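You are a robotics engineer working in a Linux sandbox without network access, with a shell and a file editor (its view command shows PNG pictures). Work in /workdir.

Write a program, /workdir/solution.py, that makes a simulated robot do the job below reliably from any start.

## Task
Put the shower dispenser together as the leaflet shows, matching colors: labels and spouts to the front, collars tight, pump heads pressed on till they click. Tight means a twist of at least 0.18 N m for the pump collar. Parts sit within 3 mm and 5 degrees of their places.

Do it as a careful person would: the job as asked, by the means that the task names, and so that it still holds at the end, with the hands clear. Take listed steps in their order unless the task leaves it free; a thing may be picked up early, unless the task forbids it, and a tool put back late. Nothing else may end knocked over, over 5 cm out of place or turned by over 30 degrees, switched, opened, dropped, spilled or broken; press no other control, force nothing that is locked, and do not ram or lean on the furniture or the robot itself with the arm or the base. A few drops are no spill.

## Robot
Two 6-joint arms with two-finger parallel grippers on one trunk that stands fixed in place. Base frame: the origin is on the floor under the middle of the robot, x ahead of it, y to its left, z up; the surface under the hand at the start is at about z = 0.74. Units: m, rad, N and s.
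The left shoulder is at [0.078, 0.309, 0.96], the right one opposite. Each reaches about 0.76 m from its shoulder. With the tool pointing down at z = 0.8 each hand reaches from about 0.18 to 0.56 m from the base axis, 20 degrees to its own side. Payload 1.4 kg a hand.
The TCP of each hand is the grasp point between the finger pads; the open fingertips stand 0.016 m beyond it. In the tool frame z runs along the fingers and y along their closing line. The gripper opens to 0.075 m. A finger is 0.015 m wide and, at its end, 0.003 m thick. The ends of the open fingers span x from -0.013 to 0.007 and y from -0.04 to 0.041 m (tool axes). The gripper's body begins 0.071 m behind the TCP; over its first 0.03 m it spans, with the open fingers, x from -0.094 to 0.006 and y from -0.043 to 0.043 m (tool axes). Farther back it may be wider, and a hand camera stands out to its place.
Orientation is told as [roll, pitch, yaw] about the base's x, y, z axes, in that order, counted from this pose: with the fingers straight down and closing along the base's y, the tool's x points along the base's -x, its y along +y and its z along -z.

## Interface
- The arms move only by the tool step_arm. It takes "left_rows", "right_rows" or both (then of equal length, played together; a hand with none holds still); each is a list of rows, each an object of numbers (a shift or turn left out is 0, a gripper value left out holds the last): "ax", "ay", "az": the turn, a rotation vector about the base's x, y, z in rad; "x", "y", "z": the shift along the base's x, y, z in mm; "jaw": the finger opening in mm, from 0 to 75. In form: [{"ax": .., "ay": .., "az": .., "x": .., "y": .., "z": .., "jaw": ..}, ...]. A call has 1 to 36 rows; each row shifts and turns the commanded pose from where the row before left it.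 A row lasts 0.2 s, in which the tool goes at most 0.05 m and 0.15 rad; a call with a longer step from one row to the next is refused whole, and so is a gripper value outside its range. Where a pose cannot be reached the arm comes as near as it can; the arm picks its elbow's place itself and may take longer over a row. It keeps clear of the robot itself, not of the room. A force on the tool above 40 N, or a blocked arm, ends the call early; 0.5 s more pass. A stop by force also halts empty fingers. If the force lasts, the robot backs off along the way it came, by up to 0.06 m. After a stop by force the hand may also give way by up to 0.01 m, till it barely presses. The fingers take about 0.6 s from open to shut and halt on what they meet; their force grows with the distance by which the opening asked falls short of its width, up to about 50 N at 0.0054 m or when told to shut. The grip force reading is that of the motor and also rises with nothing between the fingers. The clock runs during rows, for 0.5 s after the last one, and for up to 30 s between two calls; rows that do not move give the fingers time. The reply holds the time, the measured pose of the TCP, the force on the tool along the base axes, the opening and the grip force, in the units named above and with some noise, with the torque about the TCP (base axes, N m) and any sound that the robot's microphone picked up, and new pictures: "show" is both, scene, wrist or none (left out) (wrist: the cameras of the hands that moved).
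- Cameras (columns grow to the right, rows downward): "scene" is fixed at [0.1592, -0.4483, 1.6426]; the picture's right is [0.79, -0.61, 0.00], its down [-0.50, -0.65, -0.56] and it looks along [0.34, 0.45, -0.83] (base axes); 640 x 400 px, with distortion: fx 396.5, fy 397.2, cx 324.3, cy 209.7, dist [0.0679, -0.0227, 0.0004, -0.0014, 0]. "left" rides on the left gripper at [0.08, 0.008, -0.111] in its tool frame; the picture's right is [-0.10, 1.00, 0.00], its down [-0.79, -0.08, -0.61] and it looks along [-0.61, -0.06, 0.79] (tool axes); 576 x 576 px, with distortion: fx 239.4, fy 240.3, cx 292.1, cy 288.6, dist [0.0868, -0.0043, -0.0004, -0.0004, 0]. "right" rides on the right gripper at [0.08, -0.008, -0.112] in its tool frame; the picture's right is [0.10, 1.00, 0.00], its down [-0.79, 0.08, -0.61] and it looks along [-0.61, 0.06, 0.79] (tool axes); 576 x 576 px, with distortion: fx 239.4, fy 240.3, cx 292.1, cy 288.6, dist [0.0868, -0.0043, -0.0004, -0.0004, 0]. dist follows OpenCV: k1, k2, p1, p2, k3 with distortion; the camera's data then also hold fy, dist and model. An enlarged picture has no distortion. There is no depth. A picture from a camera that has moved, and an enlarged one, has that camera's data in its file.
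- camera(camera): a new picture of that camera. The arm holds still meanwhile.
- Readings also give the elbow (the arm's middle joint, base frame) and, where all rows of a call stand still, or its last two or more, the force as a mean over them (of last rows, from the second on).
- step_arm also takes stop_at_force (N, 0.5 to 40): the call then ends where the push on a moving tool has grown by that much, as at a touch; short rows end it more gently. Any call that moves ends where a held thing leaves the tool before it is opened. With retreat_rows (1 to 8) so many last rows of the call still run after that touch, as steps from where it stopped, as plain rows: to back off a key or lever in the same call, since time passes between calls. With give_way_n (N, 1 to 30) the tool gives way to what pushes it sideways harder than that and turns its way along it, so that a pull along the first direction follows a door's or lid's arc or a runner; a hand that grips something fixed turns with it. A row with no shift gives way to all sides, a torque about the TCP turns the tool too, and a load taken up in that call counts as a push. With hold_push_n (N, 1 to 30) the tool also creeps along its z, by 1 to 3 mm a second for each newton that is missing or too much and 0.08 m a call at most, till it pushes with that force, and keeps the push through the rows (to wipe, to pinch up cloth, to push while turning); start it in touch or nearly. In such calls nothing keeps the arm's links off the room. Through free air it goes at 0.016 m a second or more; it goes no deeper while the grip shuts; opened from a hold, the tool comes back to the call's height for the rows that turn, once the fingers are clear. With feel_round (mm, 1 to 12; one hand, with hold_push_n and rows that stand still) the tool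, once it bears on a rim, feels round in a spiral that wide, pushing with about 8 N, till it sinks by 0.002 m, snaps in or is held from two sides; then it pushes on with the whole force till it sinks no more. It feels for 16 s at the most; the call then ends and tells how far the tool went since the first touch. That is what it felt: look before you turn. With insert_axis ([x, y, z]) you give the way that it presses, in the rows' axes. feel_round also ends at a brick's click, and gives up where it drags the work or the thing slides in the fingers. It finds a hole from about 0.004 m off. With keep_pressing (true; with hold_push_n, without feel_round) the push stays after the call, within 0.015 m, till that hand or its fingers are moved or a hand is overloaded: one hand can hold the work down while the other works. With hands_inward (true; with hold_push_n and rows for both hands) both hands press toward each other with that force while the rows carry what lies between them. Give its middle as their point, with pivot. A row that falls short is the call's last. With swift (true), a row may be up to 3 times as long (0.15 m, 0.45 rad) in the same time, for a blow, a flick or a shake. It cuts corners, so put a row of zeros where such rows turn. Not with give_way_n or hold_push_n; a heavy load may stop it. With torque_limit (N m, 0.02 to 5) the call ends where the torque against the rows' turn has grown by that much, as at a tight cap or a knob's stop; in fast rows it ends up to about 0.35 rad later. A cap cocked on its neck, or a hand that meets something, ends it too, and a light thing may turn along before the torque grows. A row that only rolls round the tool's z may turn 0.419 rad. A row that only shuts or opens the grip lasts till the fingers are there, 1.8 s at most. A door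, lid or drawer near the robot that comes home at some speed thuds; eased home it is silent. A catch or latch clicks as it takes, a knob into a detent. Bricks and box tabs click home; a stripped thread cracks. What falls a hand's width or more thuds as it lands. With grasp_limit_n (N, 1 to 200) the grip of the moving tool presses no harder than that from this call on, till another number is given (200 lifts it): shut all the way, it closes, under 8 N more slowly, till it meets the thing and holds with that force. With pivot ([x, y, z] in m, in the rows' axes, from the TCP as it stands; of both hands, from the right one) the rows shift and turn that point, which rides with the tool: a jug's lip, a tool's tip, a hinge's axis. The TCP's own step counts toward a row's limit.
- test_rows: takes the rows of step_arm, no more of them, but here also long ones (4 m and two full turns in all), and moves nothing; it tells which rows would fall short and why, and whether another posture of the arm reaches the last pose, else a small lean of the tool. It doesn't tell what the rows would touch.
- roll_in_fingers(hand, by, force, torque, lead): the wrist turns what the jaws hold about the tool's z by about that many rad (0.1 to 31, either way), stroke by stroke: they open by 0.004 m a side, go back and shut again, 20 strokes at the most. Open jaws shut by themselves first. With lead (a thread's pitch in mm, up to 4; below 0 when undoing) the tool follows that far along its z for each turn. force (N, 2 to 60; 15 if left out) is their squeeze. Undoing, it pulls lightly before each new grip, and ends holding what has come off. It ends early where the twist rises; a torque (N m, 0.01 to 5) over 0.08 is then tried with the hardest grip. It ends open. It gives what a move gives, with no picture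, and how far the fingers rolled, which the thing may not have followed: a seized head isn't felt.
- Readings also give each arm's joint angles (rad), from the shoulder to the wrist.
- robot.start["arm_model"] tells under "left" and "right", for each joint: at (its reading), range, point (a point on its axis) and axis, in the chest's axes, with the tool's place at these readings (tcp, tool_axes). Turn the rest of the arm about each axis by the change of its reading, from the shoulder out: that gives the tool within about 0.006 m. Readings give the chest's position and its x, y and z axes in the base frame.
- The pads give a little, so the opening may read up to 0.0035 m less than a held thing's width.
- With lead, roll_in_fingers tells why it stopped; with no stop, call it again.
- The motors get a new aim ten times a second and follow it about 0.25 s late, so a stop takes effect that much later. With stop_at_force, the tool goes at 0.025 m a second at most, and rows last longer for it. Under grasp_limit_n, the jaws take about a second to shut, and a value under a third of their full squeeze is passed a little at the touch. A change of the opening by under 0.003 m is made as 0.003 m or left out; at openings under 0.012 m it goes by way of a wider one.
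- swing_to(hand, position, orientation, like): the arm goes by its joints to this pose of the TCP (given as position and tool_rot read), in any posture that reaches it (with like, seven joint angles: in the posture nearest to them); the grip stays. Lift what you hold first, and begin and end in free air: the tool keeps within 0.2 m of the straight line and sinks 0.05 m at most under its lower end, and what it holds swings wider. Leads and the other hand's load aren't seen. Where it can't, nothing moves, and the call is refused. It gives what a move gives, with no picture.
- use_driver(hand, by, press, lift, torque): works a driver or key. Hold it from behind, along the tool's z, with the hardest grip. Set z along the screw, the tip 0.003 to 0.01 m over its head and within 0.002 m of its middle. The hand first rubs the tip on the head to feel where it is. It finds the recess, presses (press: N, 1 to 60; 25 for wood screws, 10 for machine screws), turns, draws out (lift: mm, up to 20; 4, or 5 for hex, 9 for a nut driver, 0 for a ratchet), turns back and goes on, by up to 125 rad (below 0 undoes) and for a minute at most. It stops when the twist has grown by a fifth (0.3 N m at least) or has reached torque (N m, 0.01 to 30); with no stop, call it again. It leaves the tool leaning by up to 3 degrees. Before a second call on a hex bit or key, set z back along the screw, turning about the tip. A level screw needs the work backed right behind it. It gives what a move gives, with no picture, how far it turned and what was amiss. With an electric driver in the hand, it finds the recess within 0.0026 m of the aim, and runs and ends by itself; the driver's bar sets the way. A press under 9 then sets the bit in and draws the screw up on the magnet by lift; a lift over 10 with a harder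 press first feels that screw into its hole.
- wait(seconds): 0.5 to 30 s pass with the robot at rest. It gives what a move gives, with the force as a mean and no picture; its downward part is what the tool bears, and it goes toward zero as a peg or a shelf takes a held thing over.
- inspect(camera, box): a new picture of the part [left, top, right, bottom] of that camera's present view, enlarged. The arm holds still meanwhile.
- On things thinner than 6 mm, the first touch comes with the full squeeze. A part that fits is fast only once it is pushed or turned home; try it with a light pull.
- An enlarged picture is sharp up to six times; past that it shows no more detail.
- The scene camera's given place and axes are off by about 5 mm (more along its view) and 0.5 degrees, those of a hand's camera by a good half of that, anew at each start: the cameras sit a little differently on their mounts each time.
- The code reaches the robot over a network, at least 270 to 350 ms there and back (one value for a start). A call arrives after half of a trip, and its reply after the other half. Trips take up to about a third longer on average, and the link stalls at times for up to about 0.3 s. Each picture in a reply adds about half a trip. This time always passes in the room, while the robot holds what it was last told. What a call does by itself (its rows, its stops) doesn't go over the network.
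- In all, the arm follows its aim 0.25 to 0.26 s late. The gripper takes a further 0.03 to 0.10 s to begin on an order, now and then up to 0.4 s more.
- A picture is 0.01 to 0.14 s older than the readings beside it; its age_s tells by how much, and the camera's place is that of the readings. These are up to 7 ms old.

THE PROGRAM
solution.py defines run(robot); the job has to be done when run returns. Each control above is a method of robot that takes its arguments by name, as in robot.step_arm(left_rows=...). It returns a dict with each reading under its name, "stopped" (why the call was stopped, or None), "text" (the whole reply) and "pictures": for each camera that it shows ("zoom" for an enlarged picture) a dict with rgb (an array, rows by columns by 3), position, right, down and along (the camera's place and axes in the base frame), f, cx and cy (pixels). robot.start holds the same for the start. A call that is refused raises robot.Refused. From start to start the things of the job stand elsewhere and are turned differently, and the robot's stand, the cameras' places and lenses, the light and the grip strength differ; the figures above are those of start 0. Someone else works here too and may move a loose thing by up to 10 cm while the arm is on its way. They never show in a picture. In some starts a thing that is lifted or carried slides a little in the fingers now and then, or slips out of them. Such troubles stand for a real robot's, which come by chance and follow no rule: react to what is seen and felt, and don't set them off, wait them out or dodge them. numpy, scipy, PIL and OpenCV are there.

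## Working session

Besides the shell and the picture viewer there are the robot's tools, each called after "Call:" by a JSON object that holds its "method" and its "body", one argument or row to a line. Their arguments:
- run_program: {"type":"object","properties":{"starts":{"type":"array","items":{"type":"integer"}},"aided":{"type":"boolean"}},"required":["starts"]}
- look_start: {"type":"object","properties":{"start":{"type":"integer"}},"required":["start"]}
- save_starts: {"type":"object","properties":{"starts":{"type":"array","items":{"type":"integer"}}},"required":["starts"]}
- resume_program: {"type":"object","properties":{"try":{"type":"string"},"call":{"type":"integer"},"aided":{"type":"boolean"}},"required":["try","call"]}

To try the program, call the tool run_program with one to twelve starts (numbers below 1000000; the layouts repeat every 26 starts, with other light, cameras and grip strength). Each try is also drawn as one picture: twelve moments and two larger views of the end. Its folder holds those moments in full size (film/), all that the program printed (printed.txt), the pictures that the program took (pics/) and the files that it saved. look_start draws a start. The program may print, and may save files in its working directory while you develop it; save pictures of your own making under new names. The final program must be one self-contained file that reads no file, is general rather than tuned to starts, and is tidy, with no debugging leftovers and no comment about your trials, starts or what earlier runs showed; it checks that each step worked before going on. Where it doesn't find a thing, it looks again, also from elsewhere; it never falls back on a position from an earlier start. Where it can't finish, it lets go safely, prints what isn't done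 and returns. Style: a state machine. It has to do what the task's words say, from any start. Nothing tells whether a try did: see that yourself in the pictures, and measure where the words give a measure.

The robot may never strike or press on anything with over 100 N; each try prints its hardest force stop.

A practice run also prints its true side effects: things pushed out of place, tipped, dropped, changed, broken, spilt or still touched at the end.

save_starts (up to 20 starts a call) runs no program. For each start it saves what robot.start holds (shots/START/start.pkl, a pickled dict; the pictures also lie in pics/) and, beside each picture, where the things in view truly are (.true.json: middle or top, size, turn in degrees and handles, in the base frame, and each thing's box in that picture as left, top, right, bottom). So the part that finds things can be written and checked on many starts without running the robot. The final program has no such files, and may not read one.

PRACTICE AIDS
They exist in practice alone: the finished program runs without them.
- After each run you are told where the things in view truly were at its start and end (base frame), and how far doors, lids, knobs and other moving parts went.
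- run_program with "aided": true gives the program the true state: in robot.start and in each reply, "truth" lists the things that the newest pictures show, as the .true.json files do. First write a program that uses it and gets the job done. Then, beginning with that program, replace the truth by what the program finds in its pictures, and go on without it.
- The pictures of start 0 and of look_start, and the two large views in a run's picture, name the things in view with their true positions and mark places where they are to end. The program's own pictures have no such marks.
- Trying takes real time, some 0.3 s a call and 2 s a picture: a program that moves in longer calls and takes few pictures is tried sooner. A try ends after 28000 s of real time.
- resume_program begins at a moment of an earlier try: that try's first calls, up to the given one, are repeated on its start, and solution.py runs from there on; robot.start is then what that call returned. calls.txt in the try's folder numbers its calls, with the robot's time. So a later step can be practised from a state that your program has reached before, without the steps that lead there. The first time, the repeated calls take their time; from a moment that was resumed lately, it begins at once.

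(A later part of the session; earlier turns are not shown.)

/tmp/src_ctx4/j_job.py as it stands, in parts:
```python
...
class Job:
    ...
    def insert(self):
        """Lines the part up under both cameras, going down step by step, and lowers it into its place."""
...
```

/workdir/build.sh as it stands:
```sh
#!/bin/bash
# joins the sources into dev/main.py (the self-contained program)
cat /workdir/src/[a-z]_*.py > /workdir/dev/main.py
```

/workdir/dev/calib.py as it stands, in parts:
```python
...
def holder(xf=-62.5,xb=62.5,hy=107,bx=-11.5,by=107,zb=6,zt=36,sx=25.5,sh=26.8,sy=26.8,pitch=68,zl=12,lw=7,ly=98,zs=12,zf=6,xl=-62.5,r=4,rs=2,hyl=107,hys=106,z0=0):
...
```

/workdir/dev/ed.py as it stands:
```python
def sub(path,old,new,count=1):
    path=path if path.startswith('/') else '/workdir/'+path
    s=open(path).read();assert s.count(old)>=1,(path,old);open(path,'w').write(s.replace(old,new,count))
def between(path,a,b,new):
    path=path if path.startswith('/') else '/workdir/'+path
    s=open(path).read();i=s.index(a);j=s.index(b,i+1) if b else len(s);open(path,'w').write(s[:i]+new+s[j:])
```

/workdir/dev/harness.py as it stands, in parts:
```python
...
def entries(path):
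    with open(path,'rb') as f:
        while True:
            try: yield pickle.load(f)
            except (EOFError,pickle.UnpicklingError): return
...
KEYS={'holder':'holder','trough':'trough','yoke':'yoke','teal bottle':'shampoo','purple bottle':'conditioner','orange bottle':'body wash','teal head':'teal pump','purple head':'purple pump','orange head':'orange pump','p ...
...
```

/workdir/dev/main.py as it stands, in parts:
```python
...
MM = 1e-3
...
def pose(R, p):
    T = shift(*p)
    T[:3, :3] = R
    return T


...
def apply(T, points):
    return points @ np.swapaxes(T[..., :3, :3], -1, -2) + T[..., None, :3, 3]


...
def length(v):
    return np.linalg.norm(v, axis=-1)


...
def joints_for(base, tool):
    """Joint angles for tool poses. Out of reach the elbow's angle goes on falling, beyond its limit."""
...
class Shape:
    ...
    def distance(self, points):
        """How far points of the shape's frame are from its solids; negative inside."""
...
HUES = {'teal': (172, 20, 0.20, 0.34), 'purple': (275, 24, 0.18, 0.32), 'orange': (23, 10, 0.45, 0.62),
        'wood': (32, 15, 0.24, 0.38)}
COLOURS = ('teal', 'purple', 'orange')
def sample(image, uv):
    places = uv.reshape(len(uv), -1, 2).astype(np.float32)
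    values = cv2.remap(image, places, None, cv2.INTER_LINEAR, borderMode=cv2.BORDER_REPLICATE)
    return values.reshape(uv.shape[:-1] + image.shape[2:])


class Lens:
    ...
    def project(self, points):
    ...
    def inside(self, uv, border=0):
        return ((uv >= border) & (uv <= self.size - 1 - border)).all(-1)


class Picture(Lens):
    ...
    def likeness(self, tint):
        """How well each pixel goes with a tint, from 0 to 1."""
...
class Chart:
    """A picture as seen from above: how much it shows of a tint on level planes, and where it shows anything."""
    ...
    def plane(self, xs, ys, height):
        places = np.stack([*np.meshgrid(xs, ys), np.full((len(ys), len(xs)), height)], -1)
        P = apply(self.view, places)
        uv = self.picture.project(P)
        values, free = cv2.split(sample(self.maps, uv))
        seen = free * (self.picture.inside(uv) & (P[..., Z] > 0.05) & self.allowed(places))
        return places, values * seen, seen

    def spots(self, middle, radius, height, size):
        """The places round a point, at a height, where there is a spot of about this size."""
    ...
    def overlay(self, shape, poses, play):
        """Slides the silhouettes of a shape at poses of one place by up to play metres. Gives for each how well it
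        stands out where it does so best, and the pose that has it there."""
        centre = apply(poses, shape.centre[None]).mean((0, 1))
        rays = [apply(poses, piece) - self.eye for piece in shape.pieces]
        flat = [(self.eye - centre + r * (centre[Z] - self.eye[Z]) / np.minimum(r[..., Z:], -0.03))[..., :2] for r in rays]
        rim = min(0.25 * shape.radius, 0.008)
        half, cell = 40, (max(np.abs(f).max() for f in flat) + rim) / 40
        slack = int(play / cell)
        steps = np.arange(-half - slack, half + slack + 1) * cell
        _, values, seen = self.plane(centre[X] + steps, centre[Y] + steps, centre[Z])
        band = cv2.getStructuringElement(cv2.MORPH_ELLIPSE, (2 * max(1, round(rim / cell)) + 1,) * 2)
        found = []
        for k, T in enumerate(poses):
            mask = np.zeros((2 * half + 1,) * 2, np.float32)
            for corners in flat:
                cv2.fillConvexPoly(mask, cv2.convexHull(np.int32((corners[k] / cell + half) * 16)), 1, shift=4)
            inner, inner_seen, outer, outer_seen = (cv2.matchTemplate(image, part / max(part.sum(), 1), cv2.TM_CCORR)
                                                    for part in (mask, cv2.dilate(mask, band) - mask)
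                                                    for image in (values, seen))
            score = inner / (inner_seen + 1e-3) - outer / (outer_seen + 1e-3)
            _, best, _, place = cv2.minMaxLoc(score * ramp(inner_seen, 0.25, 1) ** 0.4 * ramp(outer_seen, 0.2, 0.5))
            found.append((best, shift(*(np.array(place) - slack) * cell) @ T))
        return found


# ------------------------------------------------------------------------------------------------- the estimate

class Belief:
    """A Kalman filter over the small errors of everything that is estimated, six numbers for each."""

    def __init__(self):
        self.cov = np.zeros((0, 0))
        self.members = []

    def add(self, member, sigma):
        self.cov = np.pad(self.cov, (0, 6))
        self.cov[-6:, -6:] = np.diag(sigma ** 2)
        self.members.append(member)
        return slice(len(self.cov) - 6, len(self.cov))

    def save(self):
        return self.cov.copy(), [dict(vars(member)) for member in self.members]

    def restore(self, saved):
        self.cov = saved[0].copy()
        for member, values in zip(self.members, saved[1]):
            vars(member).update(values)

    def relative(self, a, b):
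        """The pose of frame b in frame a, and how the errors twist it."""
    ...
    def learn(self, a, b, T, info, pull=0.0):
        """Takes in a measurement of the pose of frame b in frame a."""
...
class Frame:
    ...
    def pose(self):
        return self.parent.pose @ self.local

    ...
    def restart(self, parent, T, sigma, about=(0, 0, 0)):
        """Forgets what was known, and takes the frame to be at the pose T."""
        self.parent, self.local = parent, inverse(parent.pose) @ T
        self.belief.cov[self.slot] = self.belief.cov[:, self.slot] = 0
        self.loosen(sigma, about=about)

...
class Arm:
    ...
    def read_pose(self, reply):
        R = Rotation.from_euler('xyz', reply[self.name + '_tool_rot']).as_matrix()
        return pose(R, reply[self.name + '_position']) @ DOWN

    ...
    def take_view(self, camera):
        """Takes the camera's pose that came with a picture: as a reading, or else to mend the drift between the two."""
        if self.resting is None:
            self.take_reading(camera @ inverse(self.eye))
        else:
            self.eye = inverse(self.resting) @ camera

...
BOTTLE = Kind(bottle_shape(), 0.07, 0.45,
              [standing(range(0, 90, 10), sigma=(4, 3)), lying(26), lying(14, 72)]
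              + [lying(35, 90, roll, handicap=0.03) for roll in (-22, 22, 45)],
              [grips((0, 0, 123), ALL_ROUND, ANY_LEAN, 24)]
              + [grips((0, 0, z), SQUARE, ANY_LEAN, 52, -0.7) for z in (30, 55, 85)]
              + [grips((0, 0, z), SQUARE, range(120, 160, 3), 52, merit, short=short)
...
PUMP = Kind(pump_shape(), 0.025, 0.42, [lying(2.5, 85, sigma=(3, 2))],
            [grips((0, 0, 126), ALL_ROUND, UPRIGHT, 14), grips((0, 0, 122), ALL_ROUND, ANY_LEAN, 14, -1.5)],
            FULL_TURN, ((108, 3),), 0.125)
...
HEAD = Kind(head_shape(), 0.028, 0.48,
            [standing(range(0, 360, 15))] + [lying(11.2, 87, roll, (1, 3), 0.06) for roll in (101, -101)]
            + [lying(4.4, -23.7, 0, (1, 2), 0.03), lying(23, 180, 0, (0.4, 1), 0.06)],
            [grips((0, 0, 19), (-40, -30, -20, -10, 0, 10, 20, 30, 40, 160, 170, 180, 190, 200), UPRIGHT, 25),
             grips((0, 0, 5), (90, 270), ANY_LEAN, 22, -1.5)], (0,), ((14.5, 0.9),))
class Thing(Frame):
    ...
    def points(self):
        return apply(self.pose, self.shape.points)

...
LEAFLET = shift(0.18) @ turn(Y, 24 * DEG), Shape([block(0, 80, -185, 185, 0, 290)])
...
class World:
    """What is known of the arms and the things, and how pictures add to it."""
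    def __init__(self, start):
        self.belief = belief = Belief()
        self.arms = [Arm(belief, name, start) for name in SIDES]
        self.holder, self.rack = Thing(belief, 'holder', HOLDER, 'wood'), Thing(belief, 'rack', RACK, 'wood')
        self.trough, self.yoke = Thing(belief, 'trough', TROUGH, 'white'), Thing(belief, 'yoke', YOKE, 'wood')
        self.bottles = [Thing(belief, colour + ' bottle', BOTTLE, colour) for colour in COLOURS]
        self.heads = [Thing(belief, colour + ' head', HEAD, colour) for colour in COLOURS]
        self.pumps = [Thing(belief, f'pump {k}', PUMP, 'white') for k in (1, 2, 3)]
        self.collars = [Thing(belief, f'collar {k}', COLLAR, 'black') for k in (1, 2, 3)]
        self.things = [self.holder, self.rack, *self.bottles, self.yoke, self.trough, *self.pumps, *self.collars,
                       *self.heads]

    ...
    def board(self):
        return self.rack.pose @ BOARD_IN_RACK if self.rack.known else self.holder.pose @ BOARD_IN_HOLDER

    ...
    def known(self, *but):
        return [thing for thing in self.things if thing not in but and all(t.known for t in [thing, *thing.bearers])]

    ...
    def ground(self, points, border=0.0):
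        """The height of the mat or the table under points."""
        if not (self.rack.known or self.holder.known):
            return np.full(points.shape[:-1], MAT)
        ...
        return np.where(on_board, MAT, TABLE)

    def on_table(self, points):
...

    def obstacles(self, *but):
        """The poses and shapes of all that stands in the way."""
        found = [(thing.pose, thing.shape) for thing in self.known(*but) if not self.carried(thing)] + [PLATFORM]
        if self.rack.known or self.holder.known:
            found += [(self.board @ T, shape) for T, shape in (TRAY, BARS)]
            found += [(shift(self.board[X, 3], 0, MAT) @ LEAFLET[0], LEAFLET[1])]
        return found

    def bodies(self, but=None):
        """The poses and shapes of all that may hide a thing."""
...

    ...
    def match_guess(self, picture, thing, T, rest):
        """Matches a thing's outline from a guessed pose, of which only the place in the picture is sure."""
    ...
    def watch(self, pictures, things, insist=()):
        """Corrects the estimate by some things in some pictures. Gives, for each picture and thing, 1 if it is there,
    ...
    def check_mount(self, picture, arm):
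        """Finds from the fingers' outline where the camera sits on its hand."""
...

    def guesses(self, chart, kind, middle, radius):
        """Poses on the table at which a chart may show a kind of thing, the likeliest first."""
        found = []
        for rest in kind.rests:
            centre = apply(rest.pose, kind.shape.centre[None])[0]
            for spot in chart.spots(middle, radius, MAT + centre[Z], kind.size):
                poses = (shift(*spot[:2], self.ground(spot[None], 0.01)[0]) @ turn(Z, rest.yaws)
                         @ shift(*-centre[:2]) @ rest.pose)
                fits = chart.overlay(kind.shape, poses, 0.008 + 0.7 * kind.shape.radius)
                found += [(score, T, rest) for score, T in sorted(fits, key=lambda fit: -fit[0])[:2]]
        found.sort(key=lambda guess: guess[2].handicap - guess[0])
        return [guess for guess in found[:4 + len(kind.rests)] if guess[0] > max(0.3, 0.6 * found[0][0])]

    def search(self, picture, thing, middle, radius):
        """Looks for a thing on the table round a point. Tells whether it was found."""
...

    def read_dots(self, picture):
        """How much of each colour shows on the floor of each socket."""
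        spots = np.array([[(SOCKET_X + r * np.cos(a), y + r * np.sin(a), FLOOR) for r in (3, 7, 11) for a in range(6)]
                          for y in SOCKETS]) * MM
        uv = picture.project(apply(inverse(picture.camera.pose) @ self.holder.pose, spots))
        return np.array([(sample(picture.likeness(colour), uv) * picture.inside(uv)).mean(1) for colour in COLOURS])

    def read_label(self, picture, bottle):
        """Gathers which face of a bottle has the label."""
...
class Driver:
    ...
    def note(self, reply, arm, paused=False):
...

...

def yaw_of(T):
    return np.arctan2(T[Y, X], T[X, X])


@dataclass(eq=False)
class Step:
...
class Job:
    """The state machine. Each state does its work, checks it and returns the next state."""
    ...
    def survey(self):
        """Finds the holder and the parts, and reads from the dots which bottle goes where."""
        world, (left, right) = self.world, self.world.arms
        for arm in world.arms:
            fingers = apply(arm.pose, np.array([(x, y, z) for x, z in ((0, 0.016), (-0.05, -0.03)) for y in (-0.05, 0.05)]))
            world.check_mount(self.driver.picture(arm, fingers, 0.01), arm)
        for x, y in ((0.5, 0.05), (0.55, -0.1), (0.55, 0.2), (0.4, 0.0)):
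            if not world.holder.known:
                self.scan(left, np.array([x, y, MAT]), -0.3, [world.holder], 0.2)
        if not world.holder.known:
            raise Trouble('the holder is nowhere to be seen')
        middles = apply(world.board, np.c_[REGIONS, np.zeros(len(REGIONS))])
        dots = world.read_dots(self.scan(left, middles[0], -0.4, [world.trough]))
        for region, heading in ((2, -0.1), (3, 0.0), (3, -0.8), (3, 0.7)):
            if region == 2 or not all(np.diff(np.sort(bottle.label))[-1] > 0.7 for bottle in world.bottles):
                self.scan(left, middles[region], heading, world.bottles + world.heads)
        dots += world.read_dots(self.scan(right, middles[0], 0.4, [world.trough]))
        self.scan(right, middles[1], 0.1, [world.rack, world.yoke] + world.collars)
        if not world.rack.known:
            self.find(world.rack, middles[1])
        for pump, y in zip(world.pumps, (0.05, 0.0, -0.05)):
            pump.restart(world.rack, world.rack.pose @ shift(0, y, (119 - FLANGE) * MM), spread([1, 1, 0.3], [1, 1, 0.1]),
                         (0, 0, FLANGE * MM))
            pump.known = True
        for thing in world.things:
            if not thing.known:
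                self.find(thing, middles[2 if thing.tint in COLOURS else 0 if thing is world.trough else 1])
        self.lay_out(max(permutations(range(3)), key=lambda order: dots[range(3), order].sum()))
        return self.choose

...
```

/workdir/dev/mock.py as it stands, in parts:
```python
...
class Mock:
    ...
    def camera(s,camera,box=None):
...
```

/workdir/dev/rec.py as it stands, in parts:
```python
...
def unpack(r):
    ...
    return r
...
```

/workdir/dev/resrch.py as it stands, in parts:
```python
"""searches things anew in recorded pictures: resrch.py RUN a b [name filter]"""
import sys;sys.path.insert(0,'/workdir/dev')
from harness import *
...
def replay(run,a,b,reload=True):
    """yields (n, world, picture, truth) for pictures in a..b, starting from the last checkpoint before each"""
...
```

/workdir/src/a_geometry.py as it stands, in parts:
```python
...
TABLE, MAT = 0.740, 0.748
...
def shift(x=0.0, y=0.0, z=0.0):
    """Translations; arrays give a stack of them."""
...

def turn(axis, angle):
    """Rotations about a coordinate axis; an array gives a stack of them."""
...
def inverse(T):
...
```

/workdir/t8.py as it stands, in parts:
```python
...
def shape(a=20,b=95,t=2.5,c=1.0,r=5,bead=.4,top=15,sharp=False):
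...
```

View /workdir/v/a.png

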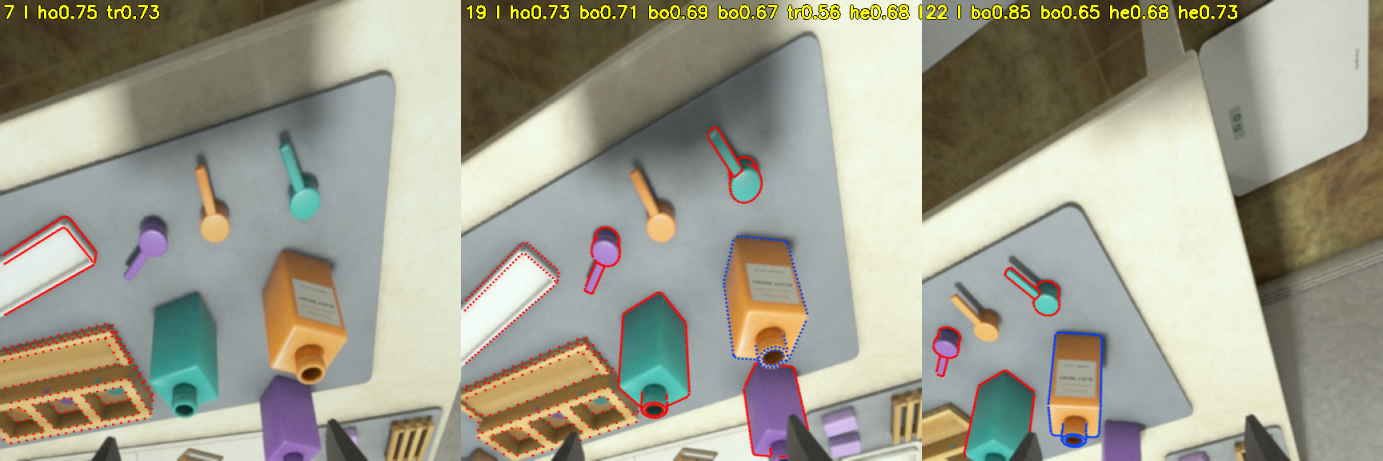

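```bash
cd /workdir && cat > t9.py <<'EOF'
import sys;sys.path.insert(0,'/workdir/dev')
from resrch import *
run='021_start15'
for n,job,p,truth in replay(run,1,22,reload=False):
    w=job.world
    if n<=2: w.check_mount(p,w.arms[n-1]);continue
    if not w.holder.known: print(w.search(p,w.holder,np.array([.5,.05,MAT]),.23));continue
    w.watch([p],w.known())
    mid=apply(w.board,np.array([[-.05,.25,0]]))[0]
    for t in w.bottles+w.heads[:2]:
        if not t.known: w.search(p,t,mid,.18)
    if n not in(7,19,20,22): continue
    t=w.heads[2]
    ch=Chart(p,'orange',w.bodies(t),w.on_table)
    print(n,'spots',ch.spots(mid,.18,MAT+.012,.028)[:,:2].round(3).tolist())
    for sc,T,rest in w.guesses(ch,HEAD,mid,.18):
        m=w.match_guess(p,t,T,rest);th=p.camera.pose@m.T
        print('   %.2f'%sc,T[:2,3].round(3),'%.0f'%np.degrees(yaw_of(T)),[r is rest for r in HEAD.rests].index(True),'-> %.2f/%d'%(m.support,m.points),th[:2,3].round(3),'%.0f'%np.degrees(yaw_of(th)),'%.2f'%ch.overlay(HEAD.shape,th[None],0)[0][0])
    if n==7:
        for u,v in ((268,283),(255,225),(365,400),(400,330),(100,470)): print(p.hsv[v,u],p.rgb[v,u],p.likeness('orange')[v,u])
        print('mat',p.hsv[350,280],p.rgb[350,280],'table',p.hsv[300,540],p.rgb[300,540])
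EOF
python3 t9.py; ls shots | tr '\n' ' '; ls dev
```

```text
True
7 spots [[0.337, 0.175]]
   0.44 [0.35 0.17] 0 0 -> 0.42/116 [0.35 0.17] -1 0.44
   0.42 [0.36 0.17] 0 3 -> 0.39/117 [0.36 0.18] 3 0.41
   0.42 [0.35 0.17] -0 4 -> 0.29/135 [0.35 0.17] 2 0.42
   0.34 [0.35 0.18] 15 3 -> 0.40/113 [0.36 0.17] 3 0.41
   0.36 [0.36 0.16] 14 2 -> 0.27/111 [0.36 0.16] 3 0.27
   0.35 [0.35 0.19] 1 1 -> 0.28/125 [0.36 0.19] 0 0.33
   0.34 [0.35 0.19] -14 1 -> 0.16/112 [0.35 0.19] -11 0.36
   0.31 [0.35 0.18] 15 4 -> 0.29/138 [0.35 0.17] 2 0.42
[ 36.5    0.51 222.76] [223.28 178.37 108.79] 0.15253046
[ 30.1    0.66 212.53] [213.46 143.17  72.64] 1.0
[ 31.22   0.78 200.12] [200.49 125.16  43.69] 1.0
[25.56  0.62 91.97] [91.53 59.01 34.92] 0.9917578
[ 33.79   0.68 100.39] [100.47  70.93  32.35] 0.8675296
mat [185.53   0.08 144.7 ] [133.85 143.85 145.03] table [ 76.49   0.11 225.88] [218.66 225.43 201.28]
19 spots [[0.347, 0.177]]
   0.52 [0.36 0.17] 0 0 -> 0.43/112 [0.36 0.17] -0 0.52
   0.46 [0.36 0.17] 0 3 -> 0.41/120 [0.36 0.17] 6 0.49
   0.48 [0.36 0.17] -0 4 -> 0.36/129 [0.36 0.17] 1 0.44
   0.45 [0.36 0.18] 15 3 -> 0.41/120 [0.36 0.18] 6 0.48
   0.45 [0.36 0.19] 1 1 -> 0.32/124 [0.36 0.19] 1 0.41
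   0.44 [0.36 0.16] 14 2 -> 0.29/109 [0.36 0.15] 2 0.28
   0.42 [0.36 0.19] -14 1 -> 0.31/123 [0.36 0.19] 1 0.36
   0.42 [0.36 0.18] 15 4 -> 0.35/130 [0.36 0.17] 1 0.46
   0.34 [0.35 0.18] 15 0 -> 0.44/112 [0.36 0.18] -0 0.52
20 spots [[0.348, 0.177]]
   0.52 [0.36 0.18] 0 0 -> 0.46/111 [0.36 0.18] -0 0.53
   0.46 [0.36 0.18] 0 3 -> 0.41/123 [0.36 0.18] 6 0.48
   0.49 [0.36 0.17] -0 4 -> 0.35/130 [0.36 0.17] 0 0.45
   0.46 [0.36 0.18] 15 3 -> 0.41/123 [0.36 0.18] 6 0.48
   0.45 [0.36 0.19] 1 1 -> 0.34/123 [0.36 0.19] 1 0.41
   0.45 [0.36 0.16] 14 2 -> 0.31/109 [0.36 0.16] 3 0.29
   0.42 [0.36 0.19] -14 1 -> 0.26/125 [0.36 0.19] 1 0.36
   0.42 [0.36 0.18] 15 4 -> 0.35/130 [0.36 0.17] 1 0.45
   0.34 [0.35 0.18] 15 0 -> 0.44/112 [0.36 0.18] -0 0.53
22 spots [[0.351, 0.181]]
   0.50 [0.36 0.18] 0 0 -> 0.51/89 [0.36 0.18] 1 0.51
   0.43 [0.36 0.17] -15 0 -> 0.52/89 [0.36 0.18] 1 0.50
   0.46 [0.36 0.18] 15 3 -> 0.39/92 [0.36 0.18] 17 0.43
   0.49 [0.36 0.17] 15 4 -> 0.33/102 [0.36 0.17] 3 0.32
   0.44 [0.36 0.19] 30 3 -> 0.39/91 [0.36 0.18] 18 0.43
   0.47 [0.36 0.17] 29 2 -> 0.23/89 [0.36 0.17] 30 0.46
   0.46 [0.36 0.19] 1 1 -> 0.32/103 [0.36 0.19] 8 0.43
   0.45 [0.35 0.19] 16 1 -> 0.32/102 [0.36 0.19] 12 0.43
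   0.44 [0.36 0.18] 30 4 -> 0.27/105 [0.36 0.18] 20 0.46
0 1 10 11 12 2 26 27 28 29 3 30 31 32 34 35 36 37 38 4 5 52 53 54 55 56 57 58 6 60 7 8 9 __pycache__
calib.py
dbg.py
ed.py
est.py
fitshape.py
full.py
harness.py
kin.py
main.py
main_a.py
mesh.py
mock.py
part.py
rec.py
resrch.py
simple.py
srch.py
sup.py
tools.py
tr.py
txt.py
```

```bash
cd /workdir && cat > t9.py <<'EOF'
import sys,glob;sys.path.insert(0,'/workdir/dev')
from harness import *
import rec
out=[]
for d in sorted(glob.glob('runs/0*')):
    if not os.path.exists(d+'/ov.pkl'): continue
    ov={}
    try:
        for e in entries(d+'/ov.pkl'):
            if 'head' in e[1] and e[3]>.35 and len(e)==6 and e[0]<1000: ov.setdefault(e[0],{})[e[1]]=e
    except Exception as x: print(d,x);continue
    if not ov: continue
    cnt=0
    for n,name,kw,r,_ in entries(d+'/rec.pkl'):
        if n>max(ov): break
        if n in ov and r['pictures']:
            if '021_start16' in d and n>60: break
            out.append((d[5:],n,kw['camera'],list(r['pictures'].values())[0],ov[n]))
pickle.dump(out,open('heads.pkl','wb'));print(len(out))
import collections
st=collections.defaultdict(list)
for d,n,cam,raw,ov in out:
    p=Picture(rec.unpack({'pictures':{'a':raw}})['pictures']['a'],None)
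    for name,e in ov.items():
        uv=p.project(apply(e[2],np.array([[0,0,23],[4,0,23],[0,4,23],[0,-4,23]])*MM))
        if p.inside(uv).all(): st[d,cam,name].append(np.r_[np.median(sample(p.hsv,uv[:,None])[:,0],0),sample(p.likeness(name.split()[0]),uv[:,None]).mean(),e[3]])
for d,cam in sorted({k[:2] for k in st}):
    print(d,cam[0],' | '.join('%3.0f %.2f %3.0f L%.2f s%.2f (%d)'%(*np.median(st[d,cam,c+' head'],0),len(st[d,cam,c+' head'])) if st[d,cam,c+' head'] else '-' for c in COLOURS))
EOF
time python3 t9.py
```

```text
337
012_start36 r - | 264 0.46 208 L1.00 s0.63 (1) | -
013_start30 l - | 314 0.15  81 L0.00 s0.44 (3) | -
013_start30 r - | 274 0.45 198 L1.00 s0.59 (1) |  33 0.62 255 L0.97 s0.67 (1)
013_start33 r - | 265 0.47 156 L1.00 s0.56 (1) |  31 0.74 169 L1.00 s0.50 (1)
013_start36 r - | 264 0.46 208 L1.00 s0.64 (1) | -
014_start30 l - |  16 0.15  67 L0.00 s0.45 (9) | -
014_start30 r - |  24 0.18  36 L0.00 s0.54 (6) | -
015_start30 l 172 0.54 183 L1.00 s0.72 (8) |  14 0.15  72 L0.00 s0.52 (9) |  30 0.65 255 L1.00 s0.65 (6)
015_start30 r - |  24 0.17  31 L0.00 s0.63 (8) |  33 0.62 255 L0.96 s0.72 (2)
016_start30 l - | 149 0.24  64 L0.49 s0.53 (2) | -
016_start30 r - | 151 0.21  53 L0.26 s0.64 (2) | -
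017_start30 l - |  11 0.15  66 L0.00 s0.52 (1) | -
017_start30 r - |  23 0.16  39 L0.00 s0.69 (1) | -
018_start26 l 175 0.50 188 L1.00 s0.57 (1) | - | -
018_start26 r - | 273 0.44 218 L1.00 s0.68 (1) | -
018_start27 r - | 285 0.39  62 L1.00 s0.80 (1) | -
018_start33 l 167 0.38  54 L0.95 s0.71 (7) | - |  39 0.12  37 L0.00 s0.69 (14)
018_start33 r 160 0.02  24 L0.00 s0.80 (1) | 265 0.47 109 L1.00 s0.63 (2) |  24 0.45  47 L0.08 s0.55 (19)
019_start163 l 157 0.40  34 L0.88 s0.68 (8) | 325 0.31  32 L0.00 s0.61 (10) |  25 0.25  38 L0.00 s0.67 (8)
019_start163 r  21 0.11  41 L0.00 s0.62 (5) |  28 0.24  42 L0.00 s0.66 (8) |  23 0.47  77 L0.13 s0.73 (12)
019_start53 r - | 282 0.42  79 L1.00 s0.79 (1) |  26 0.78 192 L1.00 s0.82 (1)
019_start54 l 170 0.50  53 L1.00 s0.69 (9) | 280 0.33  41 L0.74 s0.66 (9) |  23 0.64  58 L0.94 s0.70 (9)
019_start54 r 175 0.36  32 L0.50 s0.66 (6) | 266 0.18  37 L0.44 s0.66 (7) | 114 0.02  34 L0.00 s0.72 (6)
020_start52 l 146 0.18  76 L0.14 s0.66 (8) |  39 0.14  46 L0.00 s0.76 (7) |  35 0.09  49 L0.00 s0.67 (6)
020_start52 r  51 0.09  48 L0.00 s0.78 (5) | 281 0.10  82 L0.00 s0.73 (11) |  25 0.27 112 L0.06 s0.64 (9)
020_start58 l 161 0.30  42 L0.64 s0.67 (10) | 274 0.25  54 L0.48 s0.67 (9) |  25 0.30  70 L0.00 s0.64 (9)
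020_start58 r  31 0.20  44 L0.00 s0.74 (7) |  34 0.17  45 L0.00 s0.66 (7) |  36 0.16  44 L0.00 s0.79 (6)
020_start60 r - | 270 0.47  78 L1.00 s0.76 (1) | -
020_start63 l 166 0.56  30 L1.00 s0.65 (8) | 266 0.43  83 L1.00 s0.47 (10) |  28 0.73  41 L1.00 s0.72 (10)
020_start63 r 154 0.39  29 L0.57 s0.60 (5) | 279 0.37  74 L1.00 s0.66 (1) |  36 0.20  31 L0.00 s0.71 (8)
021_start13 r - | 275 0.43 181 L1.00 s0.75 (1) | -
021_start14 r - | 268 0.44 104 L1.00 s0.74 (1) |  33 0.58 243 L0.73 s0.58 (1)
021_start15 l 172 0.56 180 L1.00 s0.68 (3) | 269 0.41 201 L1.00 s0.54 (3) | -
021_start15 r - | 273 0.43 112 L1.00 s0.76 (1) | -
021_start16 l 171 0.58 217 L1.00 s0.73 (3) | 275 0.38 198 L1.00 s0.59 (4) |  33 0.62 240 L0.54 s0.57 (2)
021_start16 r - | 285 0.43 165 L1.00 s0.67 (3) |  32 0.63 238 L1.00 s0.72 (1)
real	0m11.433s
user	0m8.399s
sys	0m1.730s
```

```bash
cd /workdir && cat dev/ed.py && cp -r src src_ctx9 && python3 - <<'EOF'
import sys;sys.path.insert(0,'dev')
from ed import *
sub('c_vision', """        'wood': (32, 15, 0.24, 0.38)}""", """        'light orange': (28, 13, 0.32, 0.48), 'wood': (32, 15, 0.24, 0.38)}""")
sub('g_world', """        self.heads = [Thing(belief, colour + ' head', HEAD, colour) for colour in COLOURS]
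""", """        self.heads = [Thing(belief, colour + ' head', HEAD, tint)
                      for colour, tint in zip(COLOURS, ('teal', 'purple', 'light orange'))]
""")
sub('j_job', "middles[2 if thing.tint in COLOURS else", "middles[2 if thing.kind in (BOTTLE, HEAD) else")
sub('c_vision', """            found.append((best, shift(*(np.array(place) - slack) * cell) @ T))
        return found
""", """            found.append((best, shift(*(np.array(place) - slack) * cell) @ T))
        return found

    def trace(self, shape, poses, radius):
        \"\"\"Like overlay, but for a flat thing that is as bright as the table: it goes by how well the plan of the shape
        follows edges, both lengthways and across.\"\"\"
        def slopes(image):
            return np.dstack([cv2.Sobel(image, cv2.CV_32F, 1, 0), cv2.Sobel(image, cv2.CV_32F, 0, 1)]) / 8

        centre, cell = apply(poses, shape.centre[None]).mean((0, 1)), 0.0015
        half, slack = int(shape.radius / cell) + 3, int(radius / cell)
        steps = np.arange(-half - slack, half + slack + 1) * cell
        _, values, seen = self.plane(centre[X] + steps, centre[Y] + steps, centre[Z])
        slope = slopes(values) * cv2.erode(seen, np.ones((3, 3), np.uint8))[..., None]
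        found = []
        for T in poses:
            mask, axes = np.zeros((2 * half + 1,) * 2, np.float32), np.float32(turn(Z, yaw_of(T))[:2, :2])
            for piece in shape.pieces:
                corners = (apply(T, piece) - centre)[:, :2] / cell + half
                cv2.fillConvexPoly(mask, cv2.convexHull(np.int32(corners * 16)), 1, shift=4)
            edges, sides, score = cv2.split((slope @ axes) ** 2), cv2.split((slopes(mask) @ axes) ** 2), 1
            for edge, other, side in zip(edges, edges[::-1], sides):
                worth = cv2.dilate(edge / (edge + 3 * other + 0.035 ** 2), np.ones((3, 3), np.uint8))
                score = score * cv2.matchTemplate(worth, side / side.sum(), cv2.TM_CCORR)
            _, best, _, place = cv2.minMaxLoc(score)
            found.append((best, shift(*(np.array(place) - slack) * cell) @ T))
        return found
""")
sub('j_job', """def yaw_of(T):
    return np.arctan2(T[Y, X], T[X, X])


""", "")
between('g_world', "    def guesses(self, chart", "    def read_dots", '''    def laid(self, kind, rest, spot):
        """The poses of a kind of thing that lies in one way at a spot, at its several yaws."""
        centre = apply(rest.pose, kind.shape.centre[None])[0]
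        return shift(*spot[:2], self.ground(spot[None], 0.01)[0]) @ turn(Z, rest.yaws) @ shift(*-centre[:2]) @ rest.pose

    def guesses(self, chart, kind, middle, radius):
        """Poses on the table at which a chart may show a kind of thing, the likeliest first."""
        found = []
        for rest in kind.rests:
            height = MAT + apply(rest.pose, kind.shape.centre[None])[0, Z]
            for spot in chart.spots(middle, radius, height, kind.size):
                fits = chart.overlay(kind.shape, self.laid(kind, rest, spot), 0.008 + 0.7 * kind.shape.radius)
                found += [(score, T, rest) for score, T in sorted(fits, key=lambda fit: -fit[0])[:2]]
        found.sort(key=lambda guess: guess[2].handicap - guess[0])
        return [(T, rest) for score, T, rest in found[:4 + len(kind.rests)] if score > max(0.3, 0.6 * found[0][0])]

    def search(self, picture, thing, middle, radius):
        """Looks for a thing on the table round a point: for a white or black one on the mat first, where it stands
        out, and then in front of the leaflet. Tells whether it was found."""
        kind, bodies = thing.kind, self.bodies(thing)
        allowed = self.on_table if thing.tint in HUES else lambda places: self.ground(places, -0.006) == MAT
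        chart = Chart(picture, thing.tint, bodies, allowed)
        if self.adopt(chart, thing, self.guesses(chart, kind, middle, radius), kind.support, 0.38):
            return True
        if thing.tint in HUES:
            return False
        chart = Chart(picture, thing.tint, bodies, self.before_leaflet)
        if thing.tint == 'black':
            return self.adopt(chart, thing, self.guesses(chart, kind, middle, radius), kind.support + 0.12, 0.38)
        fits = sorted(chart.trace(kind.shape, self.laid(kind, kind.rests[0], middle), radius), key=lambda fit: -fit[0])
        return self.adopt(chart, thing, [(T, kind.rests[0]) for _, T in fits[:4]], kind.support + 0.08, -np.inf)

    def adopt(self, chart, thing, guesses, least_support, least_score):
        """Takes the best of some guesses for a thing, if its outline is there and it stands out well enough."""
        picture, found = chart.picture, []
        for T, rest in guesses:
            match = self.match_guess(picture, thing, T, rest)
            there = picture.camera.pose @ match.T
            centre = apply(there, thing.shape.centre[None])
            score = chart.overlay(thing.shape, there[None], 0.0)[0][0]
            free = all(o.shape.distance(apply(inverse(o.pose), centre))[0] > 0.004 for o in self.known(thing))
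            whole = picture.inside(picture.project(apply(match.T, thing.shape.points))).mean() > 0.75
            support = match.support - rest.handicap
            if free and whole and match.points >= 40 and support > least_support and score > least_score:
                found.append((score + support, T, rest, match))
        if not found:
            return False
        _, T, rest, match = max(found, key=lambda entry: entry[0])
        thing.restart(Room, T, rest.sigma, thing.shape.centre)
        thing.known, thing.label = True, np.zeros(4)
        self.belief.learn(picture.camera, thing, match.T, match.info, match.pull)
        self.read_label(picture, thing)
        return True

''')
sub('g_world', """    def obstacles(self, *but):""", """    def before_leaflet(self, points):
        return self.on_table(points) & (points[..., X] < (self.board @ LEAFLET[0])[X, 3])

    def obstacles(self, *but):""")
EOF
cat src/a_geometry.py | sed -n 1,156p
```

```text
def sub(path,old,new,count=1):
    path=path if path.startswith('/') else '/workdir/'+path
    s=open(path).read();assert s.count(old)>=1,(path,old);open(path,'w').write(s.replace(old,new,count))
def between(path,a,b,new):
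    path=path if path.startswith('/') else '/workdir/'+path
    s=open(path).read();i=s.index(a);j=s.index(b,i+1) if b else len(s);open(path,'w').write(s[:i]+new+s[j:])
"""Puts the shower dispenser together.

The readings of the arms are some degrees off and their joints stick, so the program keeps one joint estimate of
the arms' errors and of all parts. Every picture corrects it by matching the parts' outlines. A state machine takes
the parts through the leaflet's steps and checks each of them before it goes on.

Units are m, rad and N; shapes are given in mm. A pose is a 4 x 4 matrix, a twist is (shift, turn).
"""
from dataclasses import dataclass, field
from functools import lru_cache
from itertools import permutations

import cv2
import numpy as np
from scipy.spatial.transform import Rotation

MM = 1e-3
DEG = np.pi / 180
X, Y, Z = 0, 1, 2
TABLE, MAT = 0.740, 0.748


# ------------------------------------------------------------------------------------------------- rigid motions

def shift(x=0.0, y=0.0, z=0.0):
    """Translations; arrays give a stack of them."""
    T = np.tile(np.eye(4), np.broadcast(x, y, z).shape + (1, 1))
    T[..., X, 3], T[..., Y, 3], T[..., Z, 3] = x, y, z
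    return T


def turn(axis, angle):
    """Rotations about a coordinate axis; an array gives a stack of them."""
    T = np.tile(np.eye(4), np.shape(angle) + (1, 1))
    a, b = (axis + 1) % 3, (axis + 2) % 3
    T[..., a, a] = T[..., b, b] = np.cos(angle)
    T[..., b, a], T[..., a, b] = np.sin(angle), -np.sin(angle)
    return T


def pose(R, p):
    T = shift(*p)
    T[:3, :3] = R
    return T


def inverse(T):
    return np.linalg.inv(T)


def apply(T, points):
    return points @ np.swapaxes(T[..., :3, :3], -1, -2) + T[..., None, :3, 3]


def skew(v):
    return np.cross(np.eye(3), np.asarray(v)[..., None, :])


def rotvec(T):
    return Rotation.from_matrix(T[..., :3, :3]).as_rotvec()


def sweep(w):
    """Maps a twist's linear part to the shift that it gives while it turns by w."""
    a, W = max(np.linalg.norm(w), 1e-4), skew(w)
    return np.eye(3) + (1 - np.cos(a)) / a ** 2 * W + (a - np.sin(a)) / a ** 3 * W @ W


def motion(twist):
    return pose(Rotation.from_rotvec(twist[3:]).as_matrix(), sweep(twist[3:]) @ twist[:3])


def twist_of(T):
    w = rotvec(T)
    return np.r_[np.linalg.solve(sweep(w), T[:3, 3]), w]


def adjoint(T):
    R = T[:3, :3]
    return np.block([[R, skew(T[:3, 3]) @ R], [np.zeros((3, 3)), R]])


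def length(v):
    return np.linalg.norm(v, axis=-1)


def unit(v):
    return v / (length(v)[..., None] + 1e-30)


def ramp(value, zero, one):
    return np.clip((value - zero) / (one - zero), 0, 1)


def spread(shifts, turns):
    """Standard deviations of a twist, from mm and degrees."""
    return np.r_[np.ones(3) * shifts * MM, np.ones(3) * turns * DEG]


# ---------------------------------------------------------------------------------------------------- kinematics

SIDES = {'left': 1.0, 'right': -1.0}
DOWN = turn(Y, np.pi)
UPPER_ARM, FOREARM, WRIST = 0.264, np.array([0.245, 0.0, 0.06]), 0.074
TCP = np.array([0.044, 0.0, 0.1663])
ELBOW_BEND = np.arctan2(FOREARM[Z], FOREARM[X])
AXES = (Z, Y, Y, Y, X, Z)
LINKS = (np.eye(4), shift(x=0.02), shift(z=UPPER_ARM) @ turn(Y, -np.pi / 2), shift(*FOREARM) @ turn(Y, -np.pi / 2),
         shift(z=-WRIST), np.eye(4))
LEAST_BEND = 0.28
LOWEST = np.array([-1.9, -1.536, ELBOW_BEND + LEAST_BEND, -1.536, -1.536, -2.059])
HIGHEST = np.array([1.9, 2.059, 2.8, 1.536, 1.536, 2.059])


def chain(base, q):
    """The frames of the six joints and of the tool, for joint angles of shape (..., 6)."""
    frames = [base]
    for k, (link, axis) in enumerate(zip(LINKS, AXES)):
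        frames.append(frames[-1] @ link @ turn(axis, q[..., k]))
    return np.stack(frames[1:] + [frames[-1] @ DOWN @ shift(*TCP)], -3)


def joint_twists(frames):
    """The twist that each joint gives the tool, as the columns of a matrix."""
    axes = frames[np.arange(6), :3, AXES]
    return np.c_[np.cross(frames[:6, :3, 3], axes), axes].T


def joints_for(base, tool):
    """Joint angles for tool poses. Out of reach the elbow's angle goes on falling, beyond its limit."""
    T = inverse(base) @ tool
    wrist = T[..., :3, 3] - T[..., :3, :3] @ TCP
    yaw = np.arctan2(wrist[..., Y], wrist[..., X])
    M = turn(Z, -yaw) @ T @ DOWN
    pitch = np.arctan2(M[..., X, Z], M[..., Z, Z])
    out = np.hypot(wrist[..., X], wrist[..., Y]) - LINKS[1][X, 3] + WRIST * np.sin(pitch)
    up = wrist[..., Z] + WRIST * np.cos(pitch)
    fore = length(FOREARM)
    cosine = (out ** 2 + up ** 2 - UPPER_ARM ** 2 - fore ** 2) / (2 * UPPER_ARM * fore)
    bend = np.arccos(np.clip(cosine, -1, 1)) - np.maximum(cosine - 1, 0)
    shoulder = np.arctan2(out, up) - np.arctan2(fore * np.sin(bend), UPPER_ARM + fore * np.cos(bend))
    elbow = bend + ELBOW_BEND
    return np.stack([yaw, shoulder, elbow, pitch + np.pi - shoulder - elbow, -np.arcsin(np.clip(M[..., Y, Z], -1, 1)),
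                     np.arctan2(M[..., Y, X], M[..., Y, Y])], -1)


def within_limits(q):
    """Joint angles brought within their limits. An elbow that is too straight is bent so that the hand draws back."""
    return np.clip(q + np.maximum(LOWEST - q, 0)[..., 2:3] * [0, -0.49, 1, -0.51, 0, 0], LOWEST, HIGHEST)


def leaning(heading, lean):
    """The tool's orientation with a level closing line, leaning from straight down towards the heading."""
    return turn(Z, heading) @ turn(Y, -np.asarray(lean)) @ DOWN

Traceback (most recent call last):
  File "<stdin>", line 3, in <module>
  File "/workdir/dev/ed.py", line 3, in sub
    s=open(path).read();assert s.count(old)>=1,(path,old);open(path,'w').write(s.replace(old,new,count))
      ~~~~^^^^^^
FileNotFoundError: [Errno 2] No such file or directory: '/workdir/c_vision'
```

```bash
cd /workdir && cat > dev/ed.py <<'EOF'
def full(path): return path if path.startswith('/') else '/workdir/'+(path if '.' in path else f'src/{path}.py')
def sub(path,old,new,count=1):
    path=full(path)
    s=open(path).read();assert s.count(old)>=1,(path,old);open(path,'w').write(s.replace(old,new,count))
def between(path,a,b,new):
    path=full(path)
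    s=open(path).read();i=s.index(a);j=s.index(b,i+1) if b else len(s);open(path,'w').write(s[:i]+new+s[j:])
EOF
python3 - <<'EOF'
import sys;sys.path.insert(0,'dev')
from ed import *
sub('c_vision', """        'wood': (32, 15, 0.24, 0.38)}""", """        'light orange': (28, 13, 0.32, 0.48), 'wood': (32, 15, 0.24, 0.38)}""")
sub('g_world', """        self.heads = [Thing(belief, colour + ' head', HEAD, colour) for colour in COLOURS]
""", """        self.heads = [Thing(belief, colour + ' head', HEAD, tint)
                      for colour, tint in zip(COLOURS, ('teal', 'purple', 'light orange'))]
""")
sub('j_job', "middles[2 if thing.tint in COLOURS else", "middles[2 if thing.kind in (BOTTLE, HEAD) else")
sub('c_vision', """            found.append((best, shift(*(np.array(place) - slack) * cell) @ T))
        return found
""", """            found.append((best, shift(*(np.array(place) - slack) * cell) @ T))
        return found

    def trace(self, shape, poses, radius):
        \"\"\"Like overlay, but for a flat thing that is as bright as the table: it goes by how well the plan of the shape
        follows edges, both lengthways and across.\"\"\"
        def slopes(image):
            return np.dstack([cv2.Sobel(image, cv2.CV_32F, 1, 0), cv2.Sobel(image, cv2.CV_32F, 0, 1)]) / 8

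        centre, cell = apply(poses, shape.centre[None]).mean((0, 1)), 0.0015
        half, slack = int(shape.radius / cell) + 3, int(radius / cell)
        steps = np.arange(-half - slack, half + slack + 1) * cell
        _, values, seen = self.plane(centre[X] + steps, centre[Y] + steps, centre[Z])
        slope = slopes(values) * cv2.erode(seen, np.ones((3, 3), np.uint8))[..., None]
        found = []
        for T in poses:
            mask, axes = np.zeros((2 * half + 1,) * 2, np.float32), np.float32(turn(Z, yaw_of(T))[:2, :2])
            for piece in shape.pieces:
                corners = (apply(T, piece) - centre)[:, :2] / cell + half
                cv2.fillConvexPoly(mask, cv2.convexHull(np.int32(corners * 16)), 1, shift=4)
            edges, sides, score = cv2.split((slope @ axes) ** 2), cv2.split((slopes(mask) @ axes) ** 2), 1
            for edge, other, side in zip(edges, edges[::-1], sides):
                worth = cv2.dilate(edge / (edge + 3 * other + 0.035 ** 2), np.ones((3, 3), np.uint8))
                score = score * cv2.matchTemplate(worth, side / side.sum(), cv2.TM_CCORR)
            _, best, _, place = cv2.minMaxLoc(score)
            found.append((best, shift(*(np.array(place) - slack) * cell) @ T))
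        return found
""")
sub('j_job', """def yaw_of(T):
    return np.arctan2(T[Y, X], T[X, X])


""", "")
sub('a_geometry', """def sweep(w):""", """def yaw_of(T):
    return np.arctan2(T[Y, X], T[X, X])


def sweep(w):""")
between('g_world', "    def guesses(self, chart", "    def read_dots", '''    def laid(self, kind, rest, spot):
        """The poses of a kind of thing that lies in one way at a spot, at its several yaws."""
        centre = apply(rest.pose, kind.shape.centre[None])[0]
        return shift(*spot[:2], self.ground(spot[None], 0.01)[0]) @ turn(Z, rest.yaws) @ shift(*-centre[:2]) @ rest.pose

    def guesses(self, chart, kind, middle, radius):
        """Poses on the table at which a chart may show a kind of thing, the likeliest first."""
        found = []
        for rest in kind.rests:
            height = MAT + apply(rest.pose, kind.shape.centre[None])[0, Z]
            for spot in chart.spots(middle, radius, height, kind.size):
                fits = chart.overlay(kind.shape, self.laid(kind, rest, spot), 0.008 + 0.7 * kind.shape.radius)
                found += [(score, T, rest) for score, T in sorted(fits, key=lambda fit: -fit[0])[:2]]
        found.sort(key=lambda guess: guess[2].handicap - guess[0])
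        return [(T, rest) for score, T, rest in found[:4 + len(kind.rests)] if score > max(0.3, 0.6 * found[0][0])]

    def search(self, picture, thing, middle, radius):
        """Looks for a thing on the table round a point: for a white or black one on the mat first, where it stands
        out, and then in front of the leaflet. Tells whether it was found."""
        kind, bodies = thing.kind, self.bodies(thing)
        allowed = self.on_table if thing.tint in HUES else lambda places: self.ground(places, -0.006) == MAT
        chart = Chart(picture, thing.tint, bodies, allowed)
        if self.adopt(chart, thing, self.guesses(chart, kind, middle, radius), kind.support, 0.38):
            return True
        if thing.tint in HUES:
            return False
        chart = Chart(picture, thing.tint, bodies, self.before_leaflet)
        if thing.tint == 'black':
            return self.adopt(chart, thing, self.guesses(chart, kind, middle, radius), kind.support + 0.12, 0.38)
        fits = sorted(chart.trace(kind.shape, self.laid(kind, kind.rests[0], middle), radius), key=lambda fit: -fit[0])
        return self.adopt(chart, thing, [(T, kind.rests[0]) for _, T in fits[:4]], kind.support + 0.08, -np.inf)

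    def adopt(self, chart, thing, guesses, least_support, least_score):
        """Takes the best of some guesses for a thing, if its outline is there and it stands out well enough."""
        picture, found = chart.picture, []
        for T, rest in guesses:
            match = self.match_guess(picture, thing, T, rest)
            there = picture.camera.pose @ match.T
            centre = apply(there, thing.shape.centre[None])
            score = chart.overlay(thing.shape, there[None], 0.0)[0][0]
            free = all(o.shape.distance(apply(inverse(o.pose), centre))[0] > 0.004 for o in self.known(thing))
            whole = picture.inside(picture.project(apply(match.T, thing.shape.points))).mean() > 0.75
            support = match.support - rest.handicap
            if free and whole and match.points >= 40 and support > least_support and score > least_score:
                found.append((score + support, T, rest, match))
        if not found:
            return False
        _, T, rest, match = max(found, key=lambda entry: entry[0])
        thing.restart(Room, T, rest.sigma, thing.shape.centre)
        thing.known, thing.label = True, np.zeros(4)
        self.belief.learn(picture.camera, thing, match.T, match.info, match.pull)
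        self.read_label(picture, thing)
        return True

''')
sub('g_world', """    def obstacles(self, *but):""", """    def before_leaflet(self, points):
        return self.on_table(points) & (points[..., X] < (self.board @ LEAFLET[0])[X, 3])

    def obstacles(self, *but):""")
EOF
./build.sh
cat > dev/surv.py <<'EOF'
"""replays the survey pictures of recorded runs with the present code, searching everything in every picture"""
import sys,glob;sys.path.insert(0,'/workdir/dev')
from resrch import *
def first_truth(run):
    tr={}
    for n,name,kw,r,_ in entries(f'/workdir/runs/{run}/rec.pkl'):
        if n>22: break
        for t in r.get('truth',[]): tr[t['name'],tuple(t['centre'])]=t
    return list(tr.values())
def cands(tr,t):
    key=KEYS.get(t.name) or KEYS.get(t.name.split()[0]);return [x for x in tr if key and key in x['name']]
def one(run,last=None):
    tr=first_truth(run)
    if not tr: return
    cks=[e[0] for e in entries(f'/workdir/runs/{run}/ck.pkl')]
    end=min(cks[1] if len(cks)>1 else 22,last or 22)
    job=None;rows=[]
    for n,name,kw,r,_ in entries(f'/workdir/runs/{run}/rec.pkl'):
        if n>end: break
        if n==0:
            class R: start=rec.unpack(r)
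            job=Job(R);w=job.world;continue
        if name in('step_arm','swing_to'):
            arm=w.arms[int('right_rows' in kw or kw.get('hand')=='right')];arm.command=joints_for(arm.mount,arm.read_pose(r));job.driver.note(r,arm);continue
        if not r.get('pictures'): continue
        arm=w.arms[int(kw['camera']=='right')];p=Picture(list(rec.unpack(r)['pictures'].values())[0],arm.camera);arm.take_view(p.read)
        if n<=2: w.check_mount(p,arm);continue
        ray=p.camera.pose[:3,:3]@np.r_[(p.size/2-p.c)/p.f,1];mid=p.camera.pose[:3,3]+ray*(MAT+.02-p.camera.pose[2,3])/ray[2];mid[2]=MAT
        if not w.holder.known: w.search(p,w.holder,mid,.23);continue
        w.watch([p],[t for t in w.known() if length(t.centre-mid)<.27])
        yield n,w,p,mid,tr
if __name__=='__main__':
    flt=sys.argv[1].split(',')
    for d in sys.argv[2:]:
        run=os.path.basename(d.rstrip('/'));out=[]
        for n,w,p,mid,tr in one(run):
            for t in w.things:
                if t.known and not any(f in t.name for f in flt) or t.kind is PUMP: continue
                if not any(f in t.name for f in flt):
                    if (t.kind is BOTTLE or t.kind is HEAD)==(mid[1]>w.board[1,3]+.1) and t is not w.trough: w.search(p,t,mid,.18)
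                    continue
                saved=w.belief.save();was=t.known;t.known=False;t0=time.process_time();sup=[]
                ad0=World.adopt;mg0=World.match_guess
                def mg(*a): m=mg0(w,*a);sup[-1].append(m.support);return m
                def ad(*a): sup.append([0]);return ad0(w,*a)
                w.match_guess,w.adopt=mg,ad
                ok=w.search(p,t,mid,.18);del w.match_guess,w.adopt
                c=cands(tr,t);near=min([length((np.array(x['centre'])-mid)[:2]) for x in c] or [9])
                err=min([length((np.array(x['centre'])-t.centre)[:2]) for x in c] or [9])
                s='/'.join('%.2f'%max(x) for x in sup)
                out.append('%d:%s%s%s'%(n,t.name[0]+t.name.split()[-1][0]+' ',s,(' OK' if err<.035 else ' FALSE(%.0f)'%(err*1e3)) if ok else ' MISS' if near<.17 else ''))
                if was or (ok and err>.035): w.belief.restore(saved);t.known=was
        print(run,' | '.join(out),flush=True)
EOF
time python3 dev/surv.py "trough,orange head" runs/021_start15 runs/021_start16
```

```text
021_start15 5:tt 0.81 OK | 5:oh 0.00 | 7:tt 0.42/0.46 | 7:oh 0.61 OK | 9:tt 0.00/0.46 | 9:oh 0.00 | 11:tt 0.00/0.36 | 11:oh 0.00 | 13:tt 0.00/0.37 | 13:oh 0.00 | 15:tt 0.70 OK | 15:oh 0.31 | 17:tt 0.37/0.36 | 17:oh 0.00 | 19:tt 0.57/0.46 | 19:oh 0.60 OK | 20:tt 0.00/0.45 | 20:oh 0.62 OK | 22:tt 0.00/0.40 | 22:oh 0.31
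021_start16 6:tt 0.21/0.83 OK | 6:oh 0.26 | 8:tt 0.00/0.45 | 8:oh 0.64 OK | 10:tt 0.00/0.45 | 10:oh 0.00 | 12:tt 0.00/0.45 | 12:oh 0.00 | 14:tt 0.00/0.19 | 14:oh 0.00 | 16:tt 0.86/0.86 OK | 16:oh 0.29 | 18:tt 0.43/0.37 | 18:oh 0.00 | 20:tt 0.82/0.82 OK | 20:oh 0.27 | 21:tt 0.77/0.78 OK | 21:oh 0.25
real	1m26.136s
user	1m27.918s
sys	0m0.472s
```

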